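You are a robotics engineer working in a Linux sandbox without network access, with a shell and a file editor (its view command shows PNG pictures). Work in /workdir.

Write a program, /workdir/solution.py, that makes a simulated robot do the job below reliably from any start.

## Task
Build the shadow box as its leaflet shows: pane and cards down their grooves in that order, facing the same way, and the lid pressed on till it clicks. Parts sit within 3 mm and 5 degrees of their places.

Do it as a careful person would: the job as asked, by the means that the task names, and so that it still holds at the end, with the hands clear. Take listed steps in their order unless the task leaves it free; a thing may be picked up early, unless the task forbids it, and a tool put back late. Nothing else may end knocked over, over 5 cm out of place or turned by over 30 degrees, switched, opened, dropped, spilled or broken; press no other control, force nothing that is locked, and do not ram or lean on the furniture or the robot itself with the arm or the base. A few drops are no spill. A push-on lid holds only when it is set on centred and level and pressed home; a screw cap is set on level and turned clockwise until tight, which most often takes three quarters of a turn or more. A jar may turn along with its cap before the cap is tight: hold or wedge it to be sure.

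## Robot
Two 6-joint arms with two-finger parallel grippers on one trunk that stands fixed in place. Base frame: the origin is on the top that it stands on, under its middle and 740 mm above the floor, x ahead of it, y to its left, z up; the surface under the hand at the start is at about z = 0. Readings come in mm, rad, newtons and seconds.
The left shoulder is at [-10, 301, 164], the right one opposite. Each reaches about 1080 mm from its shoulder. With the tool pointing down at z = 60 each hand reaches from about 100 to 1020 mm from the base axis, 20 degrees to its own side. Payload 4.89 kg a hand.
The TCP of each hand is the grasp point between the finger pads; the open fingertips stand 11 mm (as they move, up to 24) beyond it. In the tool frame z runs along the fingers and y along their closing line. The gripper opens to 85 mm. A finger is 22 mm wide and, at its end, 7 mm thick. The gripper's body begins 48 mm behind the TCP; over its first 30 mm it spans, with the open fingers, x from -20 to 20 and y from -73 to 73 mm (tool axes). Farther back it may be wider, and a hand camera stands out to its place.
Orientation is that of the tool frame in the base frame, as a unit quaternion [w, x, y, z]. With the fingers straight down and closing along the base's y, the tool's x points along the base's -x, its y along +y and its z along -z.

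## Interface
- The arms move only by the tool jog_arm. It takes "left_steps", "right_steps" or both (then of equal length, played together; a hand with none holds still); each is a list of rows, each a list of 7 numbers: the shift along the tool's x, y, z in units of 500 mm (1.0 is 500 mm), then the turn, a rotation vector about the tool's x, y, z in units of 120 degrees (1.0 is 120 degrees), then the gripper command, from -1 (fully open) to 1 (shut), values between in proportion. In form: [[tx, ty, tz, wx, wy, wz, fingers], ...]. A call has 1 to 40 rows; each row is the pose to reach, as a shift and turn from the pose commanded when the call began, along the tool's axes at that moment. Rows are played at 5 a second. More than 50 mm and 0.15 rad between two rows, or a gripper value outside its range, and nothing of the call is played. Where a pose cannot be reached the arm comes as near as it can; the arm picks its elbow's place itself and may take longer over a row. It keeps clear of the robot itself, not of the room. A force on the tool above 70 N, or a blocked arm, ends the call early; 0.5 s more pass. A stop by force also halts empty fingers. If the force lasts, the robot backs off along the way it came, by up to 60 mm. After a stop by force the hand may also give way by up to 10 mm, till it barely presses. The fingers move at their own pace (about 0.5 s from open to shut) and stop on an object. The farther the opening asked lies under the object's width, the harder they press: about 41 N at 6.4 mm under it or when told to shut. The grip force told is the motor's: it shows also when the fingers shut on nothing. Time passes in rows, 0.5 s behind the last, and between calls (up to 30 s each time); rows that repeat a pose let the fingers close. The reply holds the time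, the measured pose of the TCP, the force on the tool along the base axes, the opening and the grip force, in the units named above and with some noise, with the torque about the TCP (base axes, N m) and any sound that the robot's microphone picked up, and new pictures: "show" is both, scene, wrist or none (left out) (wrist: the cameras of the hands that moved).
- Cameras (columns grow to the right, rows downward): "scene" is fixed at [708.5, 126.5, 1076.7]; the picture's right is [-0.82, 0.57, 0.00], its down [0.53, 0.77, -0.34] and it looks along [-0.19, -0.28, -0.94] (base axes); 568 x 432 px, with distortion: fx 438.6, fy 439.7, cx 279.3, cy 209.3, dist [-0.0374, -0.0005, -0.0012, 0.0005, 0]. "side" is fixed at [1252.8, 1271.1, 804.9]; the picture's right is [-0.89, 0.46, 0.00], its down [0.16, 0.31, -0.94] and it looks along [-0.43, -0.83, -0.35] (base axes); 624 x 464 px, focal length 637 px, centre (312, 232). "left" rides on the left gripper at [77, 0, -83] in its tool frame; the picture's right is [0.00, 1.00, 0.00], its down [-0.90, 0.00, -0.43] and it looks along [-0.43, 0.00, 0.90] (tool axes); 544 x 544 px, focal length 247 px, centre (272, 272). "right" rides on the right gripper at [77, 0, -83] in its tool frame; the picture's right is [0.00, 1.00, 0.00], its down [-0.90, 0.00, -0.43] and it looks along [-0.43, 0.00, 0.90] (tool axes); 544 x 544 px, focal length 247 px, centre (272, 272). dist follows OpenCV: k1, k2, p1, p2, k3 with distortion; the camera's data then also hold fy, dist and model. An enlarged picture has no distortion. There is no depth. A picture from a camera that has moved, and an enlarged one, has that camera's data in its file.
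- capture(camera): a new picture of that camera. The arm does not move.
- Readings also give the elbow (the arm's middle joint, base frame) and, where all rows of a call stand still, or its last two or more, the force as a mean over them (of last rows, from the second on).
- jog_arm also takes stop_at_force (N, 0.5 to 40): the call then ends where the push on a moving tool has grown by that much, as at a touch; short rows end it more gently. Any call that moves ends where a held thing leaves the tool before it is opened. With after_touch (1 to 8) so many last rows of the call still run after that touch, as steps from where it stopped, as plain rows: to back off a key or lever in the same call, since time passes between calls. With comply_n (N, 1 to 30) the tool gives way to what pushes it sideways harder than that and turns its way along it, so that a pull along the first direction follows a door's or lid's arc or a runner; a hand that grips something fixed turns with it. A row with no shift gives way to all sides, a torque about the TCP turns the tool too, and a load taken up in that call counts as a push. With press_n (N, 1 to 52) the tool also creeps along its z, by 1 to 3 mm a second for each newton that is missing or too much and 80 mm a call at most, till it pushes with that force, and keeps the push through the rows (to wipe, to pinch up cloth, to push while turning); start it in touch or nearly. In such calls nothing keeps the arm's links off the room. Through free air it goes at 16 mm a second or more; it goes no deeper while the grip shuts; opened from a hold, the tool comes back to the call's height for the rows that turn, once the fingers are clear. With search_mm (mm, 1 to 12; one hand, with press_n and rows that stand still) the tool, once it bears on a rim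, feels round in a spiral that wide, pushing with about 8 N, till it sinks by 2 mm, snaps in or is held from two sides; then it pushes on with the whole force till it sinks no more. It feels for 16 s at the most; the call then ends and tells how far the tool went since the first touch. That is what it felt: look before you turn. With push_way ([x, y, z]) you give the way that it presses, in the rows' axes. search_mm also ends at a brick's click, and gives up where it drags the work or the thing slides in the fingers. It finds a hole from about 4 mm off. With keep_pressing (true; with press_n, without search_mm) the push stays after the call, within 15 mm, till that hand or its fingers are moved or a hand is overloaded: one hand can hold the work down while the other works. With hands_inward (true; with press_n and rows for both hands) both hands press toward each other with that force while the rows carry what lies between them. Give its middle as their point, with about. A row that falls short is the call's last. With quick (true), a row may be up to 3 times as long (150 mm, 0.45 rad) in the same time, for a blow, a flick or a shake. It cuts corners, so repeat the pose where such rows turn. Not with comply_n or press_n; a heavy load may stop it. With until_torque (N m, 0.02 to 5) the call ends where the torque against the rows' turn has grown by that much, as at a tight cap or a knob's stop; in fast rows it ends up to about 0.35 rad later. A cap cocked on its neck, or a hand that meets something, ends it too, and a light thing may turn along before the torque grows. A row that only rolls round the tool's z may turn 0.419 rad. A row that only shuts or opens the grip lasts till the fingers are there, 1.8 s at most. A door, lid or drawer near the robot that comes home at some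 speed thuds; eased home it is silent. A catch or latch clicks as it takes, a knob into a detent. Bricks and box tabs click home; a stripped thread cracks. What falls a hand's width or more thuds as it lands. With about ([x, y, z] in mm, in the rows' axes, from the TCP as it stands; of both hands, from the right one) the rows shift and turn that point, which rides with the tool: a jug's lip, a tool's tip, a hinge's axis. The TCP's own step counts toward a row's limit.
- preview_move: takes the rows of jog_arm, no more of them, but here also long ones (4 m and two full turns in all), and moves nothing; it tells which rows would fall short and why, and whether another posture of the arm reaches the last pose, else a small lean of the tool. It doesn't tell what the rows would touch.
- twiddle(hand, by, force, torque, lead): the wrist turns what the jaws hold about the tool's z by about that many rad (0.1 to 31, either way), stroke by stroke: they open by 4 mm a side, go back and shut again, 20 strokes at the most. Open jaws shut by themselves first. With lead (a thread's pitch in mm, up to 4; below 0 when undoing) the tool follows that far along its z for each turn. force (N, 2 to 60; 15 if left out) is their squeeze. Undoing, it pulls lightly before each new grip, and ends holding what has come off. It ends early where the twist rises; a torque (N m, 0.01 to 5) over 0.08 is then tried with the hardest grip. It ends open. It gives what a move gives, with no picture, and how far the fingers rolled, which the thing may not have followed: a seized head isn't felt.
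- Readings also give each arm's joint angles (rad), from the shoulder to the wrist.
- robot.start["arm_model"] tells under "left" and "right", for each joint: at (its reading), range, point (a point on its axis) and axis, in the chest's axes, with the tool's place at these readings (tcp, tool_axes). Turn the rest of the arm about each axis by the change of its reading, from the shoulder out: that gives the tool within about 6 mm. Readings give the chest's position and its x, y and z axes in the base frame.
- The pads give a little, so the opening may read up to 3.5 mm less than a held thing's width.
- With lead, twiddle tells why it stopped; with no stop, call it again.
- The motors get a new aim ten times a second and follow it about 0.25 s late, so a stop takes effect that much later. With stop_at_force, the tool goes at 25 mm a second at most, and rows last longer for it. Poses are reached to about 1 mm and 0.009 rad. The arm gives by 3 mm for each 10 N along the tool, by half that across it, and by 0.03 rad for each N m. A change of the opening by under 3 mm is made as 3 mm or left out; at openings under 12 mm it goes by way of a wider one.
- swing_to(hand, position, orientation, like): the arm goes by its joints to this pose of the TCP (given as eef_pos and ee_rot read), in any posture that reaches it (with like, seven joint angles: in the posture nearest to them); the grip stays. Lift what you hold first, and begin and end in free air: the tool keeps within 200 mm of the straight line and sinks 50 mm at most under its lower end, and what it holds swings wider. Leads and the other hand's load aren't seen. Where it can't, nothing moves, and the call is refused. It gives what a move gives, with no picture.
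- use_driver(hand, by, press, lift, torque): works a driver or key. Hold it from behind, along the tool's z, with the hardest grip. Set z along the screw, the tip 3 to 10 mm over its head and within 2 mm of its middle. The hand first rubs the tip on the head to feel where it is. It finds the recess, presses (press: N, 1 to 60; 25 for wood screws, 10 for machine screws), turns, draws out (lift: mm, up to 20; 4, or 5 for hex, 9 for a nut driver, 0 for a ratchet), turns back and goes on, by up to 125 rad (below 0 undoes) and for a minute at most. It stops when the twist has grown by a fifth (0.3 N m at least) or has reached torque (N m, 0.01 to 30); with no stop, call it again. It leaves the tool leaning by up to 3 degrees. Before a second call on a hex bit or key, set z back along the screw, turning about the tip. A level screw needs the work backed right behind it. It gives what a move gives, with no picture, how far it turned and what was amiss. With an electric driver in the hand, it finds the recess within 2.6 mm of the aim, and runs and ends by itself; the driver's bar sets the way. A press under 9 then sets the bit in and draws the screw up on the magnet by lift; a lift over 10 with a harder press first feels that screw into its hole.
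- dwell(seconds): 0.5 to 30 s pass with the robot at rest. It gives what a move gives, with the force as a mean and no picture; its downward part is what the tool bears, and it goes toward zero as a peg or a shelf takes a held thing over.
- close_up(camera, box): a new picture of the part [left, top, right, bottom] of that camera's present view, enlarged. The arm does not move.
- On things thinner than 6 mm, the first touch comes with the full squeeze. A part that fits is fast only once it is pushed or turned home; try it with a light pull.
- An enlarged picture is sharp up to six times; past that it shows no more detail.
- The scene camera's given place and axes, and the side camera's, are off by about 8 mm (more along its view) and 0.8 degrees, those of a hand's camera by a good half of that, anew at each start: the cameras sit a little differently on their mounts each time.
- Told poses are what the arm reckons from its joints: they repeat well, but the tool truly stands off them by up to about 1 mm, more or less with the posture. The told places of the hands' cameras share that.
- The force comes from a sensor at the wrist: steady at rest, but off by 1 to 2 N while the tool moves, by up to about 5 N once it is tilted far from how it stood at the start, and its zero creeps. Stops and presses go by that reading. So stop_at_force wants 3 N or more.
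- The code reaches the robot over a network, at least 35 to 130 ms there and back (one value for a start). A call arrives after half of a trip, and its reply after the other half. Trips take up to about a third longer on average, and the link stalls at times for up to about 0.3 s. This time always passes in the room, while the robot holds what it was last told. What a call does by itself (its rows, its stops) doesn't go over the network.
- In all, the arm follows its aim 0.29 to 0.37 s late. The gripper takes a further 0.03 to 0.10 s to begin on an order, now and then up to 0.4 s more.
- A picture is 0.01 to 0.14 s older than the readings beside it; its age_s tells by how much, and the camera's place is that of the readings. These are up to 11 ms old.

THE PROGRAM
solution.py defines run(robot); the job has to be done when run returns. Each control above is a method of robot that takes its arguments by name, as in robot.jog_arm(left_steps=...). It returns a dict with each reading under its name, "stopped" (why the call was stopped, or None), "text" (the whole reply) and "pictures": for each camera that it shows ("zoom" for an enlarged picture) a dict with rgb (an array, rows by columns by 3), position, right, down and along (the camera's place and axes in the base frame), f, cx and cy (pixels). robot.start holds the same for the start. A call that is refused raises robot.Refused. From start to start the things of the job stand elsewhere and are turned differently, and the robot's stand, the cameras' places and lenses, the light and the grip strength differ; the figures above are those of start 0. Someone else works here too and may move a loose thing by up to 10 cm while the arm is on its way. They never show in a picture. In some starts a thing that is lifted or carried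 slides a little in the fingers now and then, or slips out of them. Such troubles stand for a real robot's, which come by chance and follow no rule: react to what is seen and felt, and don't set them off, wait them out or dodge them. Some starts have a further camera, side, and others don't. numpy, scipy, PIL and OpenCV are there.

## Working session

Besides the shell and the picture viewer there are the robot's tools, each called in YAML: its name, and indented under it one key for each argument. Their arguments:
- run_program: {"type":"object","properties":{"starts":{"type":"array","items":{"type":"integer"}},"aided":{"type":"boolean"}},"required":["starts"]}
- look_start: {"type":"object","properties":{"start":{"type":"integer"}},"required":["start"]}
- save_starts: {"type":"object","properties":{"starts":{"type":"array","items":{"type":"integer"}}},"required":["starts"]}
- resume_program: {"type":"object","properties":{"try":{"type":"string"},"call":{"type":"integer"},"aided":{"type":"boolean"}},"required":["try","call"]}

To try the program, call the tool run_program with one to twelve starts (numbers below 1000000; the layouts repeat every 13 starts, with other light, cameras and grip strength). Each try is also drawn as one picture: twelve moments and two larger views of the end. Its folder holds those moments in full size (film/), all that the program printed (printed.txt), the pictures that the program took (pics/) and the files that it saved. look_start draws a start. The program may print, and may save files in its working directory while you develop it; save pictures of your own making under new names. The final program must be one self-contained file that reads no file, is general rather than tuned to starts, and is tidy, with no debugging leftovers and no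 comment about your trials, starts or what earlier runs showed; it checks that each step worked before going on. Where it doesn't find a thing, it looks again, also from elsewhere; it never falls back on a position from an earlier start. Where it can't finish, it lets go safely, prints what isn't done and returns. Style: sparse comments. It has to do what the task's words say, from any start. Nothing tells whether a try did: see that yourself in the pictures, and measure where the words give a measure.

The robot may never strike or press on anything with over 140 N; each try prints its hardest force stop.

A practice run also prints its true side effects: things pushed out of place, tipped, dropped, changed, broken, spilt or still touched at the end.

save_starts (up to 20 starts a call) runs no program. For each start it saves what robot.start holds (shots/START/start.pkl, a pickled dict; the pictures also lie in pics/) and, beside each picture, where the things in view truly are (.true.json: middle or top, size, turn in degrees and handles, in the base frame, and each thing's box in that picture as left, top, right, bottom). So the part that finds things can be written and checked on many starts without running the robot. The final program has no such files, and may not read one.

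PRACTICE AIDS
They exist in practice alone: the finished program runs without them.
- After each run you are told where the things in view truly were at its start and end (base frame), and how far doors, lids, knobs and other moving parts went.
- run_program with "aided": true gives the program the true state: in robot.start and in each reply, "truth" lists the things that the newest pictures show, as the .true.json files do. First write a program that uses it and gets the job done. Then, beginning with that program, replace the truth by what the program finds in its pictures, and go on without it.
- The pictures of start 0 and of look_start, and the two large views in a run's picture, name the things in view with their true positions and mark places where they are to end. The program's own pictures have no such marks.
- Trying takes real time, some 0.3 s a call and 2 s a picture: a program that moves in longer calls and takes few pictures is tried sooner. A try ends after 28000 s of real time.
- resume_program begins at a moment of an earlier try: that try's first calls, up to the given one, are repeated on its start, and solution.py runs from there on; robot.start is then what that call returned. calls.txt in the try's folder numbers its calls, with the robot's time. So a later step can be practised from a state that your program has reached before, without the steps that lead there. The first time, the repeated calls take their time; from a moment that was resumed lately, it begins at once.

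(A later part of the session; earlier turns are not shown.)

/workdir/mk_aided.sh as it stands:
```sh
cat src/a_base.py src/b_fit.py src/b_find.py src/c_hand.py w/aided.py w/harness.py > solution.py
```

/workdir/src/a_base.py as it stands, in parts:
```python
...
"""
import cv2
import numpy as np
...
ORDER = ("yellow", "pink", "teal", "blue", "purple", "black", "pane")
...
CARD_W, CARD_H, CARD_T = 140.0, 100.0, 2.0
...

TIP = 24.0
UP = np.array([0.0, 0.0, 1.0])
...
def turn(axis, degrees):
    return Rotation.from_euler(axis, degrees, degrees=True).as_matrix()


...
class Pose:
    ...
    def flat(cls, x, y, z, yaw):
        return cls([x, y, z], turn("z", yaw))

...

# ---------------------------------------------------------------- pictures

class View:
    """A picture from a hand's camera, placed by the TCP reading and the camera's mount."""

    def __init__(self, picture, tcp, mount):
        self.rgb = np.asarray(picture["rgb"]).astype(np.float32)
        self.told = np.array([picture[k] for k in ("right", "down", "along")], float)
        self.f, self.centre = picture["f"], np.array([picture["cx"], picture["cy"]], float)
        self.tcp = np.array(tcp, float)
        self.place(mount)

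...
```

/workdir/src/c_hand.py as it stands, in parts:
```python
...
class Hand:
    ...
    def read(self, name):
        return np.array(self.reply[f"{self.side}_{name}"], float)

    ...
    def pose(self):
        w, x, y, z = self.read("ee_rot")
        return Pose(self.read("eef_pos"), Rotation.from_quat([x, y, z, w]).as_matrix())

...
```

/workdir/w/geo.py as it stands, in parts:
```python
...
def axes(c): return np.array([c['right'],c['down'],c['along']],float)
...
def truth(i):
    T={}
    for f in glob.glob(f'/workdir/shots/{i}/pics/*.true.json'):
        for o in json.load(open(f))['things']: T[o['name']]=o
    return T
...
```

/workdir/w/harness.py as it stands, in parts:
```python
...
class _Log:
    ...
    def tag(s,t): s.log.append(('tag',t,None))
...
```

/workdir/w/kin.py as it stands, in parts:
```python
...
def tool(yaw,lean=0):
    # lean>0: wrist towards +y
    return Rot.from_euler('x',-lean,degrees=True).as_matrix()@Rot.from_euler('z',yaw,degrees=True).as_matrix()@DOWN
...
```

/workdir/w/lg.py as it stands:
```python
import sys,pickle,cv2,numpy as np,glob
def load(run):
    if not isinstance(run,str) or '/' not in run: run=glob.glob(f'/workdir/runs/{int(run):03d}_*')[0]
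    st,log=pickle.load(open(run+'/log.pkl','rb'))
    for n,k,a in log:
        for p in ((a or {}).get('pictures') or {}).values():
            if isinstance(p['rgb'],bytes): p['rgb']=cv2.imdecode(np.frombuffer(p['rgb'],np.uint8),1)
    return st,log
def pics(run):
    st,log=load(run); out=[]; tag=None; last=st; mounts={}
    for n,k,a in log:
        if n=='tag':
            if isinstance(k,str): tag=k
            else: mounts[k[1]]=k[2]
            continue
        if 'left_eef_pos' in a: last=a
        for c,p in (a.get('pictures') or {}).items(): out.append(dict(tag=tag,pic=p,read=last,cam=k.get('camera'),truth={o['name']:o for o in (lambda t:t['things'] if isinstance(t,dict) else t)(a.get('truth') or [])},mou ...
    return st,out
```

View /workdir/w/m.png

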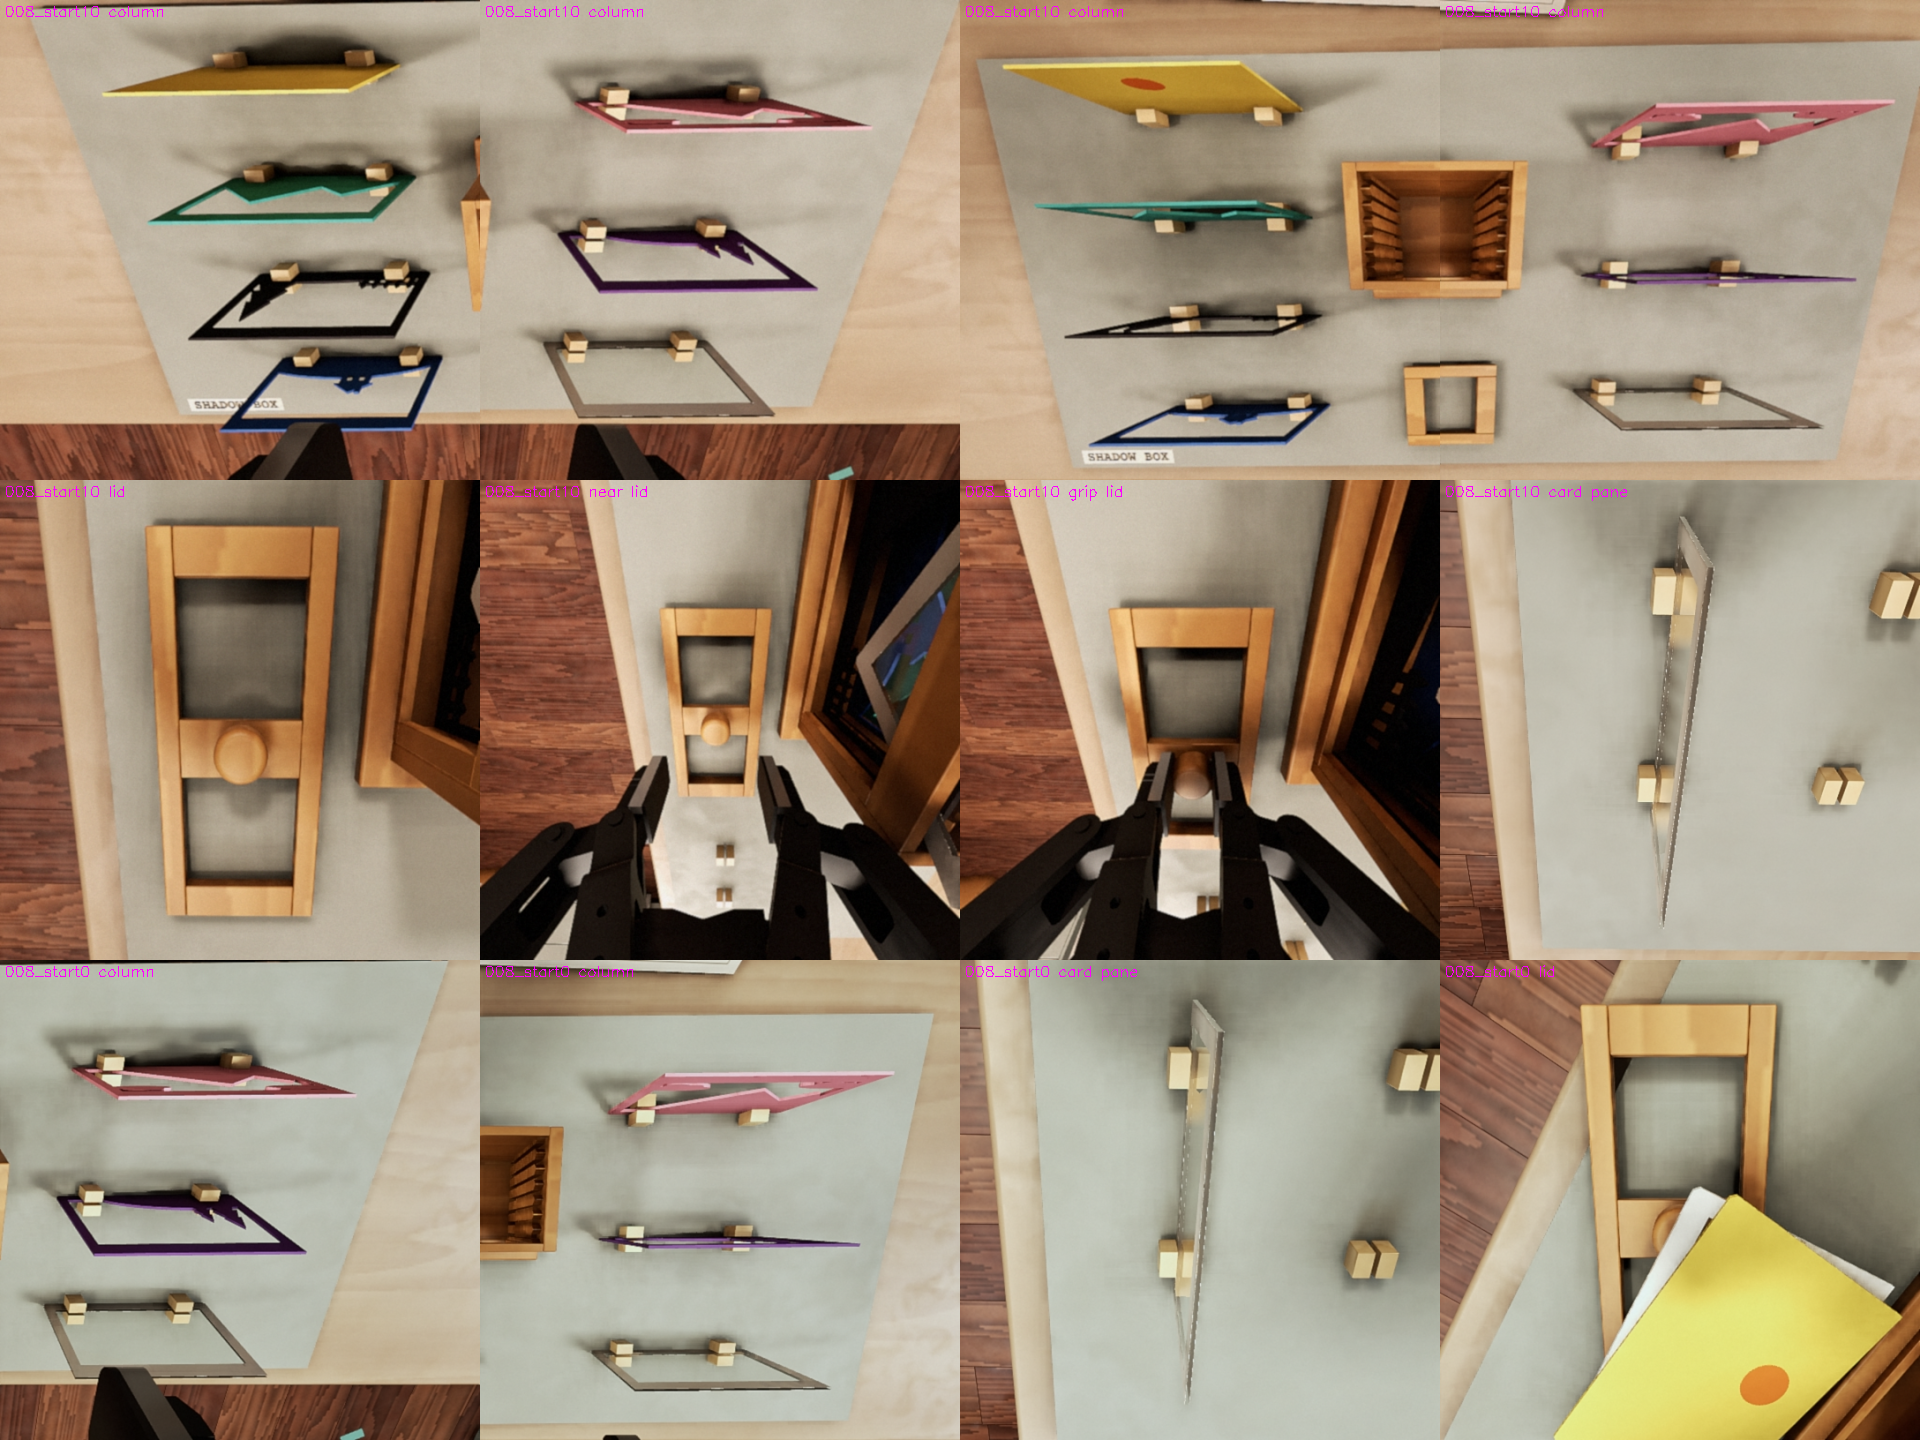

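```bash
cd /workdir && cp -r src src_old && python3 - <<'E'
s=open('src/a_base.py').read()
s=s[:s.index('# ---------------------------------------------------------------- pictures')]
open('src/a_base.py','w').write(s.rstrip()+'\n')
E
cat > src/b_fit.py <<'E'


# ---------------------------------------------------------------- pictures

class View:
    """A picture from a hand's camera, placed by the TCP reading and the camera's mount."""

    def __init__(self, picture, tcp, mount):
        self.rgb = np.asarray(picture["rgb"]).astype(np.float32)
        self.told = np.array([picture[k] for k in ("right", "down", "along")], float)
        self.f, self.centre = picture["f"], np.array([picture["cx"], picture["cy"]], float)
        self.size = np.array(self.rgb.shape[1::-1])
        self.tcp = np.array(tcp, float)
        self.covered = np.zeros(self.rgb.shape[:2], np.uint8)
        self.maps = {}
        self.place(mount)

    def place(self, mount):
        self.eye = self.tcp + self.told.T @ mount[:3]
        self.axes = Rotation.from_rotvec(mount[3:]).as_matrix().T @ self.told
        return self

    def project(self, points):
        d = (np.asarray(points, float) - self.eye) @ self.axes.T
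        return self.centre + self.f * d[..., :2] / np.maximum(d[..., 2:], 1.0)

    def scale(self, points):
        """Pixels per mm there."""
        return self.f / np.maximum((np.asarray(points) - self.eye) @ self.axes[2], 1.0)

    def cover(self, corners):
        """Marks a convex body that blocks the view."""
        hull = cv2.convexHull(np.clip(self.project(corners), -9000, 9000).astype(np.int32))
        cv2.fillConvexPoly(self.covered, hull, 1)

    def pixels(self, uv):
        u, v = np.moveaxis(np.clip(uv, 0, self.size - 1).astype(int), -1, 0)
        return v, u

    def shows(self, uv):
        return ((uv > 3) & (uv < self.size - 3)).all(-1) & (self.covered[self.pixels(uv)] == 0)

    def edges(self, slack):
        """For each direction, how clear an edge runs within slack pixels of each pixel."""
        if 0 not in self.maps:
            soft = cv2.GaussianBlur(np.log(self.rgb + 25), (0, 0), 1.1)
            gx, gy = (cv2.Sobel(soft, cv2.CV_32F, *order) / 8 for order in ((1, 0), (0, 1)))
            angles = np.arange(DIRECTIONS) * np.pi / DIRECTIONS
            across = np.array([np.linalg.norm(gy * np.cos(a) - gx * np.sin(a), axis=2) for a in angles], np.float32)
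            along = np.roll(across, DIRECTIONS // 2, 0)
            self.maps[0] = np.maximum(across - 1.5 * along, 0) / (across + 0.03)
        if slack not in self.maps:
            disc = cv2.getStructuringElement(cv2.MORPH_ELLIPSE, (2 * slack + 1,) * 2)
            self.maps[slack] = np.array([cv2.GaussianBlur(cv2.dilate(m, disc), (0, 0), slack / 2)
                                         for m in self.maps[0]])
        return self.maps[slack]


def sample(image, uv):
    at = [uv[..., 1] - 0.5, uv[..., 0] - 0.5]
    if image.ndim == 2:
        return map_coordinates(image, at, order=1, mode="nearest")
    return np.stack([sample(image[..., k], uv) for k in range(image.shape[2])], -1)


def box(low, high):
    return np.array([[x, y, z] for z in (high[2], low[2]) for x in (low[0], high[0]) for y in (low[1], high[1])])


def box_edges(low, high):
    """End, end and the normals of the two faces that meet there."""
    unit, ends = np.eye(3), np.array([low, high], float)
    for axis, i, j in product(range(3), (0, 1), (0, 1)):
        u, v = (axis + 1) % 3, (axis + 2) % 3
        foot = ends[i, u] * unit[u] + ends[j, v] * unit[v]
        yield (*(foot + ends[:, [axis]] * unit[axis]), (2 * i - 1) * unit[u], (2 * j - 1) * unit[v])


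def top_edges(low, high):
    corners = box([*low, 0], [*high, 0])[[0, 1, 3, 2]].astype(float)
    return [(a, b, UP, UP) for a, b in zip(corners, np.roll(corners, 1, 0))]


class Shape:
    """Dots along the edges of a thing, in its own axes."""

    def __init__(self, edges):
        dots = []
        for a, b, *normals in edges:
            length = np.linalg.norm(b - a)
            if length > 10:
                count = int(np.sqrt(length) * 2)
                dots += [(a + (k + 0.5) / count * (b - a), (b - a) / length, *normals) for k in range(count)]
        self.points, self.tangents, *self.normals = np.array(dots).transpose(1, 0, 2)

    def cast(self, p, R, view, every=1):
        """Pixels, directions and which dots face the camera, at one pose or at many."""
        p, into_base = np.asarray(p)[..., None, :], np.swapaxes(R, -1, -2)
        points = self.points[::every] @ into_base + p
        uv = view.project(points)
        along = view.project(points + self.tangents[::every] @ into_base) - uv
        eye = (view.eye - p) @ R - self.points[::every]
        facing = np.any([(eye * normal[::every]).sum(-1) > 0 for normal in self.normals], 0)
        return uv, along / (np.linalg.norm(along, axis=-1, keepdims=True) + 1e-9), facing

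    def match(self, p, R, views, slack, every=1):
        """How much of the outline the pictures bear out, from 0 to 1, at each of the poses."""
        found = seen = whole = 0
        for view in views:
            uv, along, facing = self.cast(p, R, view, every)
            way = np.rint(np.arctan2(along[..., 1], along[..., 0]) / np.pi * DIRECTIONS).astype(int) % DIRECTIONS
            shown = facing & view.shows(uv)
            edges = view.edges(int(slack * view.scale(np.reshape(p, (-1, 3)).mean(0)) + 0.5))
            found += (edges[(way, *view.pixels(uv))] * shown).sum(-1)
            seen, whole = seen + shown.sum(-1), facing.sum(-1)
        return found / np.maximum(seen, 0.75 * whole)

    def search(self, views, about, spans, step, keep=1):
        """The best poses on a level grid round a pose. spans: x and y in mm, yaw in degrees."""
        steps = (step, step, 0.9 * step)
        x, y, yaws = (size * np.arange(-(span // size), span // size + 1) for span, size in zip(spans, steps))
        places = about.p + np.array([(a, b, 0) for a in x for b in y])
        turns = [turn("z", yaw) @ about.R for yaw in yaws]
        scores = np.array([self.match(places, R, views, 0.6 * step, 2 if step < 2.5 else 3) for R in turns])
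        best, left = [], scores.max(0)
        for _ in range(keep):
            k = np.argmax(left)
            best.append(Pose(places[k], turns[np.argmax(scores[:, k])]))
            left[(np.abs(places - places[k])[:, :2] < [4 * step, 12 * step]).all(1)] = -1
        return best

    def trace(self, pose, view, reach):
        """The dots that show, and the nearest clear edge across each: dot numbers, pixels and normals."""
        uv, along, facing = self.cast(pose.p, pose.R, view)
        dots = np.flatnonzero(facing & view.shows(uv))
        uv, along = uv[dots], along[dots]
        across = along[:, ::-1] * [1, -1]
        reach = np.maximum(reach * view.scale(pose(self.points[dots])), 1.5)[:, None]
        offsets = np.arange(-20, 20.1, 0.5)
        grid = uv[:, None] + offsets[:, None] * across[:, None]
        colours = np.mean([sample(view.rgb, grid + k * along[:, None]) for k in (-2, 0, 2)], 0)
        slope = np.linalg.norm(gaussian_filter1d(colours, 1.6, axis=1, order=1, mode="nearest"), axis=2)
        before, top, after = slope[:, :-2], slope[:, 1:-1], slope[:, 2:]
        contrast = top / (colours[:, 1:-1].mean(2) + 25)
        worth = (top >= before) & (top > after) & (contrast > 0.008) & (np.abs(offsets[1:-1]) < 1.5 * reach)
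        worth = worth * contrast / (contrast + 0.03) * np.exp(-(offsets[1:-1] / reach) ** 2)
        at = np.arange(len(dots)), np.argmax(worth, axis=1)
        nudge = 0.25 * (after - before)[at] / np.maximum((2 * top - before - after)[at], 1e-6)
        good = worth[at] > 0
        return dots[good], (uv + (offsets[1:-1][at[1]] + nudge)[:, None] * across)[good], across[good], len(dots)

    def fit(self, views, place, x0, spread, reaches=(1.5, 0.8, 0.5)):
        """Refines x so that the pose place(x, view) lies on the pictures' edges.

        Returns x and the share of the dots that found an edge.
        """
        def misses(x):
            found = []
            for view, (dots, uv, across, _) in zip(views, marks):
                points = place(x, view)(self.points[dots])
                found.append(((view.project(points) - uv) * across).sum(1) / view.scale(points))
            return np.concatenate(found)

        x, spread = np.array(x0, float), np.array(spread, float)
        for reach in reaches:
            marks = [self.trace(place(x, view), view, reach) for view in views]
            x = least_squares(lambda x: np.r_[misses(x), 0.3 * (x - x0) / spread], x, x_scale=spread, max_nfev=20,
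                              loss=lambda z: forgiving(z, len(spread)), f_scale=reach / 3).x
        return x, np.sum(np.abs(misses(x)) < 0.4) / max(sum(mark[3] for mark in marks), 40)

    def settle(self, views, pose, spread):
        """The pose nearby that fits best, free to shift and turn by about spread (mm, degrees; own axes)."""
        def place(x, _=None):
            return pose @ Pose(x[:3], Rotation.from_rotvec(np.radians(x[3:])).as_matrix())

        x, share = self.fit(views, place, np.zeros(6), spread)
        return place(x), share


def forgiving(z, priors):
    """Cauchy's loss and its derivatives, but for the last residuals, which stay squares."""
    loss = np.array([np.log1p(z), 1 / (1 + z), -1 / (1 + z) ** 2])
    loss[:, -priors:] = z[-priors:], np.ones(priors), np.zeros(priors)
    return loss


FRAME = Shape(top_edges([-36, -80], [36, 80]) + top_edges([-31, -71.5], [31, 71.5]))
CARD = Shape(box_edges([-CARD_T / 2, -CARD_W / 2, -CARD_H], [CARD_T / 2, CARD_W / 2, 0]))
E
sed -i 's/^import cv2/from itertools import product\n\nimport cv2/; s/^TIP = 24.0/DIRECTIONS = 12\nTIP = 24.0/' src/a_base.py
cat > w/dev.py <<'E'
import sys,time; sys.path.insert(0,'w')
from lg import *
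np.set_printoptions(precision=2,suppress=True,linewidth=200)
import glob as _g
for f in sorted(_g.glob('/workdir/src/[a-d]_*.py')): exec(open(f).read())
def views_of(run,prefix):
    st,P=pics('runs/'+run)
    class R: start=st
    H={s:Hand(R,s) for s in('left','right')}
    for p in P:
        if not (p['tag'] or '').startswith(prefix): continue
        h=H[p['cam']]; h.reply=p['read']; h.mount=p['mounts'].get(p['cam'],h.told_mount)
        v=View(p['pic'],h.pose.p,h.mount); v.truth=p['truth']; v.tag=p['tag']; v.hand=h; v.tool=h.pose; v.opening=float(h.read('opening'))
        yield v
def tru(v,name): return [o for n,o in v.truth.items() if name in n][0]
def draw(v,shape,pose,label='',size=480,im=None):
    if im is None: im=np.ascontiguousarray(v.rgb[...,::-1].astype(np.uint8))
    uv,al,fc=shape.cast(pose.p,pose.R,v)
    for q,s in zip(uv[fc],v.shows(uv)[fc]): cv2.circle(im,tuple(int(c) for c in np.clip((q-0.5)*16,-1e5,1e5)),14,(0,255,0) if s else (0,0,255),-1,cv2.LINE_AA,4)
    cv2.putText(im,label,(4,16),0,0.55,(255,0,255),1)
    return im
def sheet(ims,c=4,size=480,out='w/m.png'):
    ims=[cv2.resize(i,(size,size),interpolation=cv2.INTER_AREA) for i in ims]
    while len(ims)%c: ims.append(np.zeros_like(ims[0]))
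    cv2.imwrite(out,np.vstack([np.hstack(ims[i:i+c]) for i in range(0,len(ims),c)]))
E
cat > w/t13.py <<'E'
exec(open('w/dev.py').read())
for run in ('008_start2','008_start10','008_start0'):
  for pre in('cal','held','after'):
    for v in views_of(run,pre):
        t=tru(v,'box frame'); T=Pose.flat(*t['centre'][:2],129,t['yaw']-90); t0=time.time()
        if pre=='held' and 'lid' not in v.tag: v.cover(v.tool(box([-100,-3,-30],[40,3,100])))
        g=T@Pose.flat(4,-5,0,2)
        g,=FRAME.search([v],g,(12,12,4),1.5)
        f,sh=FRAME.settle([v],g,(3,3,1.5,.01,.01,2))
        print(run,v.tag,v.hand.side,(g.p-T.p)[:2],(f.p-T.p),round(f.yaw-T.yaw,2),round(sh,2),FRAME.match(f.p,f.R,[v],0.3).round(2),round(time.time()-t0,2))
E
python3 w/t13.py
```

```text
008_start2 cal left [-0.5 -0.5] [-0.61 -0.37  1.  ] -0.03 1.0 0.77 0.26
008_start2 cal left [-0.5 -0.5] [-0.55 -0.5   0.88] 0.09 0.91 0.82 0.17
008_start2 cal left [-0.5 -0.5] [-0.56 -0.46  1.1 ] -0.02 0.97 0.78 0.16
008_start2 cal left [-0.5 -0.5] [-0.65 -0.41  1.06] 0.06 0.89 0.84 0.16
008_start2 held yellow left [-5.  -0.5] [-5.44 -0.99  0.44] -0.0 0.72 0.75 0.16
008_start2 held pink left [ 1.  -0.5] [-0.04 -0.11  1.08] 0.1 0.92 0.75 0.16
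008_start2 held teal left [-0.5 -0.5] [-0.1  -0.28  0.89] 0.09 0.91 0.76 0.16
008_start2 held blue left [-0.5 -0.5] [-0.23 -0.12  1.14] 0.03 0.88 0.75 0.16
008_start2 held purple left [-0.5 -0.5] [-0.14 -0.45  0.94] 0.07 0.88 0.76 0.16
008_start2 held black left [-2.  -0.5] [-1.09 -0.2   0.96] -0.0 0.91 0.8 0.15
008_start2 held pane left [-0.5 -0.5] [-1.11 -0.33  0.48] 0.01 0.84 0.78 0.15
008_start2 after yellow left [-0.5 -0.5] [-0.08 -0.16  0.88] 0.09 0.91 0.81 0.15
008_start2 after pink left [-0.5 -0.5] [-0.44 -0.22  0.91] 0.07 0.92 0.79 0.15
008_start2 after teal left [-0.5 -0.5] [-0.15 -0.08  1.06] 0.09 0.9 0.77 0.15
008_start2 after blue left [-0.5 -0.5] [-0.   -0.28  1.12] 0.01 0.92 0.75 0.16
008_start2 after purple left [-0.5 -0.5] [-0.85  0.07  0.95] -0.03 0.9 0.76 0.16
008_start2 after black left [-2.  -0.5] [-1.29 -0.33  0.85] -0.01 0.89 0.8 0.17
008_start2 after pane left [-0.5 -0.5] [-0.63 -0.88  1.01] 0.03 0.91 0.8 0.16
008_start10 cal right [-0.5 -0.5] [-0.23 -0.57 -0.51] 0.21 0.96 0.75 0.16
008_start10 cal right [-0.5 -0.5] [-0.11 -0.49 -0.43] 0.27 0.94 0.81 0.16
008_start10 cal right [-0.5 -0.5] [-0.16 -0.44 -0.82] 0.22 0.91 0.76 0.16
008_start10 cal right [-0.5 -0.5] [-0.12 -0.35 -0.53] 0.21 0.96 0.81 0.17
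008_start10 cal left [-0.5 -0.5] [-0.09  0.11  0.57] 0.07 0.9 0.7 0.17
008_start10 cal left [-0.5  1. ] [-0.12  0.27  0.55] 0.12 0.77 0.72 0.16
008_start10 cal left [-0.5  1. ] [-0.09  0.22  0.49] 0.14 0.75 0.7 0.15
008_start10 cal left [-0.5  1. ] [-0.15  0.41  0.69] 0.06 0.77 0.74 0.15
008_start10 held yellow right [-0.5 -0.5] [-0.01 -0.22 -0.62] 0.21 0.88 0.76 0.17
008_start10 held pink right [-0.5 -0.5] [-0.04 -0.26 -0.59] 0.24 0.94 0.77 0.16
008_start10 held teal right [-0.5 -0.5] [-0.4  -0.25 -0.5 ] 0.36 0.93 0.72 0.16
008_start10 held blue right [-0.5 -0.5] [-0.43 -0.12 -0.7 ] 0.32 0.79 0.61 0.16
008_start10 held purple left [5.59 1.07] [ 4.43  0.63 -0.26] -0.35 0.79 0.58 0.16
008_start10 held black left [-0.41 -0.43] [0.07 0.14 0.62] 0.04 0.9 0.72 0.15
008_start10 held pane left [1.09 1.07] [0.49 0.01 1.04] 0.02 0.88 0.75 0.16
008_start10 held lid right [-7.74  4.22] [-8.7   4.72  0.85] -0.56 0.41 0.42 0.17
008_start10 after yellow right [-0.5 -0.5] [-0.1  -0.47 -0.64] 0.2 0.96 0.79 0.17
008_start10 after pink right [-0.5 -0.5] [-0.42 -0.06 -0.37] 0.37 0.91 0.74 0.18
008_start10 after teal right [-0.5 -0.5] [-0.37 -0.19 -0.58] 0.37 0.83 0.63 0.17
008_start10 after blue right [-0.5 -0.5] [-0.49 -0.13 -0.47] 0.36 0.79 0.61 0.18
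008_start10 after purple left [-0.41  1.07] [0.06 0.55 0.73] 0.03 0.86 0.71 0.16
008_start10 after black left [-0.41  1.07] [-0.01  0.63  0.52] -0.0 0.9 0.73 0.16
008_start10 after pane left [-0.41  1.07] [0.19 0.16 0.69] -0.55 0.88 0.76 0.17
008_start0 cal left [ 1.  -0.5] [ 0.25 -0.3   1.23] -0.27 0.96 0.76 0.17
008_start0 cal left [ 1.  -0.5] [ 0.29 -0.23  1.34] -0.19 0.93 0.81 0.15
008_start0 cal left [-0.5 -0.5] [ 0.29 -0.07  1.11] -0.23 0.92 0.77 0.15
008_start0 cal left [-0.5 -0.5] [ 0.21 -0.13  1.32] -0.24 0.9 0.82 0.16
008_start0 cal right [-0.5 -0.5] [-0.33 -0.24  0.46] -0.24 0.69 0.57 0.15
008_start0 cal right [-0.5 -0.5] [-0.19 -0.26  0.3 ] -0.18 0.59 0.6 0.15
008_start0 cal right [-0.5 -0.5] [-0.08 -0.2   0.74] -0.19 0.66 0.58 0.16
008_start0 cal right [-0.5 -0.5] [-0.45 -0.2   0.34] -0.25 0.62 0.61 0.16
008_start0 held yellow left [-0.5 -0.5] [ 0.16 -0.5   0.87] -0.17 0.88 0.77 0.15
008_start0 held pink left [ 1.  -0.5] [ 0.34 -0.49  1.24] -0.2 0.61 0.54 0.15
008_start0 held teal left [-0.5 -0.5] [ 0.01 -0.51  0.72] -0.28 0.69 0.53 0.16
008_start0 held blue right [-0.5 -0.5] [-0.26 -0.19  0.27] -0.26 0.67 0.55 0.15
008_start0 held purple right [-0.5 -0.5] [-0.19 -0.38  0.22] -0.21 0.62 0.54 0.16
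008_start0 held pane left [-0.5 -0.5] [ 0.05 -0.49  0.98] -0.31 0.75 0.68 0.15
008_start0 after yellow left [ 1.  -0.5] [ 0.16 -0.59  1.17] -0.25 0.66 0.59 0.16
008_start0 after pink left [ 1.  -0.5] [ 0.26 -0.02  0.4 ] -0.27 0.61 0.57 0.16
008_start0 after teal left [-0.5 -0.5] [-0.19 -0.43  0.75] -0.23 0.7 0.56 0.16
008_start0 after blue right [-0.5 -0.5] [-0.56 -0.23  0.3 ] -0.26 0.7 0.57 0.15
008_start0 after purple right [-0.5 -0.5] [-0.33 -0.4   0.33] -0.19 0.68 0.56 0.16
008_start0 after pane left [-0.5 -0.5] [ 0.15 -0.58  1.56] -0.3 0.84 0.76 0.15
```

```bash
cd /workdir && cat > w/t14.py <<'E'
exec(open('w/dev.py').read())
ims=[]
for run in ('008_start2','008_start10','008_start0'):
    for v in views_of(run,'card'):
        name=v.tag.split()[1]; t=tru(v,name); T=Pose.flat(*t['centre'][:2],108.7,t['yaw']-90); t0=time.time()
        g,=CARD.search([v],T@Pose.flat(4,-5,0,1),(12,12,3),1.5)
        f,sh=CARD.settle([v],g,(3,3,1,.01,2,2))
        print(run,v.tag,v.hand.side,(g.p-T.p)[:2],(f([0,0,-50])-T([0,0,-50])),round(f.yaw-T.yaw,2),'lean',round(np.degrees(f.R[0,2]),1),t['tilt'],round(sh,2),CARD.match(f.p,f.R,[v],0.3).round(2),round(time.time()-t0,2))
        if name in('pane','yellow','black'): ims.append(draw(v,CARD,f,run+name))
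vs=list(views_of('008_start10','column'))
rows=[]
for name in ORDER:
    t=tru(vs[0],name); T=Pose.flat(*t['centre'][:2],109,t['yaw']-90); v=vs[int(t['centre'][1]>100)] if name not in('yellow',) else vs[2]
    v.place(v.hand.mount)
    g,=CARD.search([v],T,(12,12,3),1.5); f,sh=CARD.settle([v],g,(3,3,1,.01,2,2))
    Z,Y=np.mgrid[10:-110:-0.25,-80:80:0.25]
    im=sample(v.rgb,v.project(f(np.stack([0*Y,Y,Z],-1))))[...,::-1].astype(np.uint8).copy(); rows.append(im)
rows.append(rows[0]*0)
cv2.imwrite('w/m2.png',cv2.resize(np.vstack([np.hstack(rows[:4]),np.hstack(rows[4:])]),None,fx=.625,fy=.625))
sheet(ims,5,400)
E
python3 w/t14.py
```

```text
008_start2 card yellow left [-0.5 -0.5] [ 0.3  -0.09 -0.4 ] -0.3 lean 0.2 2 0.67 0.55 0.27
008_start2 card pink left [-0.5 -0.5] [-0.92 -0.28  0.29] -0.25 lean 0.1 0 0.95 0.68 0.15
008_start2 card teal left [-2.  -0.5] [-1.79 -0.2  -0.83] -0.22 lean -1.0 0 0.85 0.76 0.17
008_start2 card blue left [-0.5 -2. ] [-1.01 -0.95 -0.14] -0.3 lean 0.1 0 0.94 0.79 0.16
008_start2 card purple left [-0.5 -0.5] [-1.58 -1.84  0.37] -0.18 lean 0.6 2 0.64 0.58 0.15
008_start2 card black left [-0.5 -0.5] [-0.67 -0.01  0.03] -0.29 lean -0.3 2 0.53 0.67 0.15
008_start2 card pane left [-0.5 -0.5] [-1.   -0.5  -0.33] -0.28 lean 0.2 2 0.66 0.41 0.15
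008_start10 card yellow right [-0.41 -0.43] [-0.85  0.54  0.31] -0.21 lean 0.5 2 0.57 0.6 0.14
008_start10 card pink right [-0.41 -0.43] [ 0.45 -0.38 -0.59] -0.15 lean -0.1 0 0.95 0.71 0.15
008_start10 card teal right [-0.41 -0.43] [-0.29  0.02 -0.06] -0.12 lean 0.0 0 0.95 0.72 0.14
008_start10 card blue right [-0.41 -0.43] [-0.19 -0.22 -0.91] -0.11 lean 0.1 0 0.93 0.77 0.14
008_start10 card purple left [-0.41  1.07] [-1.15  1.94 -0.09] -1.07 lean 1.1 2 0.53 0.65 0.16
008_start10 card black left [-0.41 -0.43] [ 0.32  0.06 -0.54] -0.38 lean 0.1 0 0.92 0.77 0.15
008_start10 card pane left [-0.41 -0.43] [-1.29  0.87  0.07] -0.42 lean 0.6 2 0.64 0.51 0.16
008_start0 card yellow left [-0.41 -0.43] [-0.79 -1.29  0.57] -0.59 lean 0.4 2 0.57 0.61 0.14
008_start0 card pink left [-0.41 -0.43] [ 0.19 -0.21  0.29] -0.62 lean 0.1 0 0.94 0.71 0.15
008_start0 card teal left [-0.41  1.07] [-0.07  0.44  0.31] -0.62 lean -0.1 0 0.94 0.72 0.15
008_start0 card blue right [-0.41 -0.43] [-0.68  0.03 -0.23] -0.61 lean -0.0 0 0.93 0.8 0.14
008_start0 card purple right [  5.59 -16.93] [  5.62 -17.18   0.2 ] 2.27 lean 0.3 2 0.49 0.51 0.15
008_start0 card black right [-0.41 -0.43] [-1.07 -0.92  0.49] -0.54 lean 0.7 2 0.64 0.64 0.15
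008_start0 card pane left [-0.41  1.07] [-0.31  0.97  0.19] -0.68 lean 0.8 2 0.67 0.55 0.16
```

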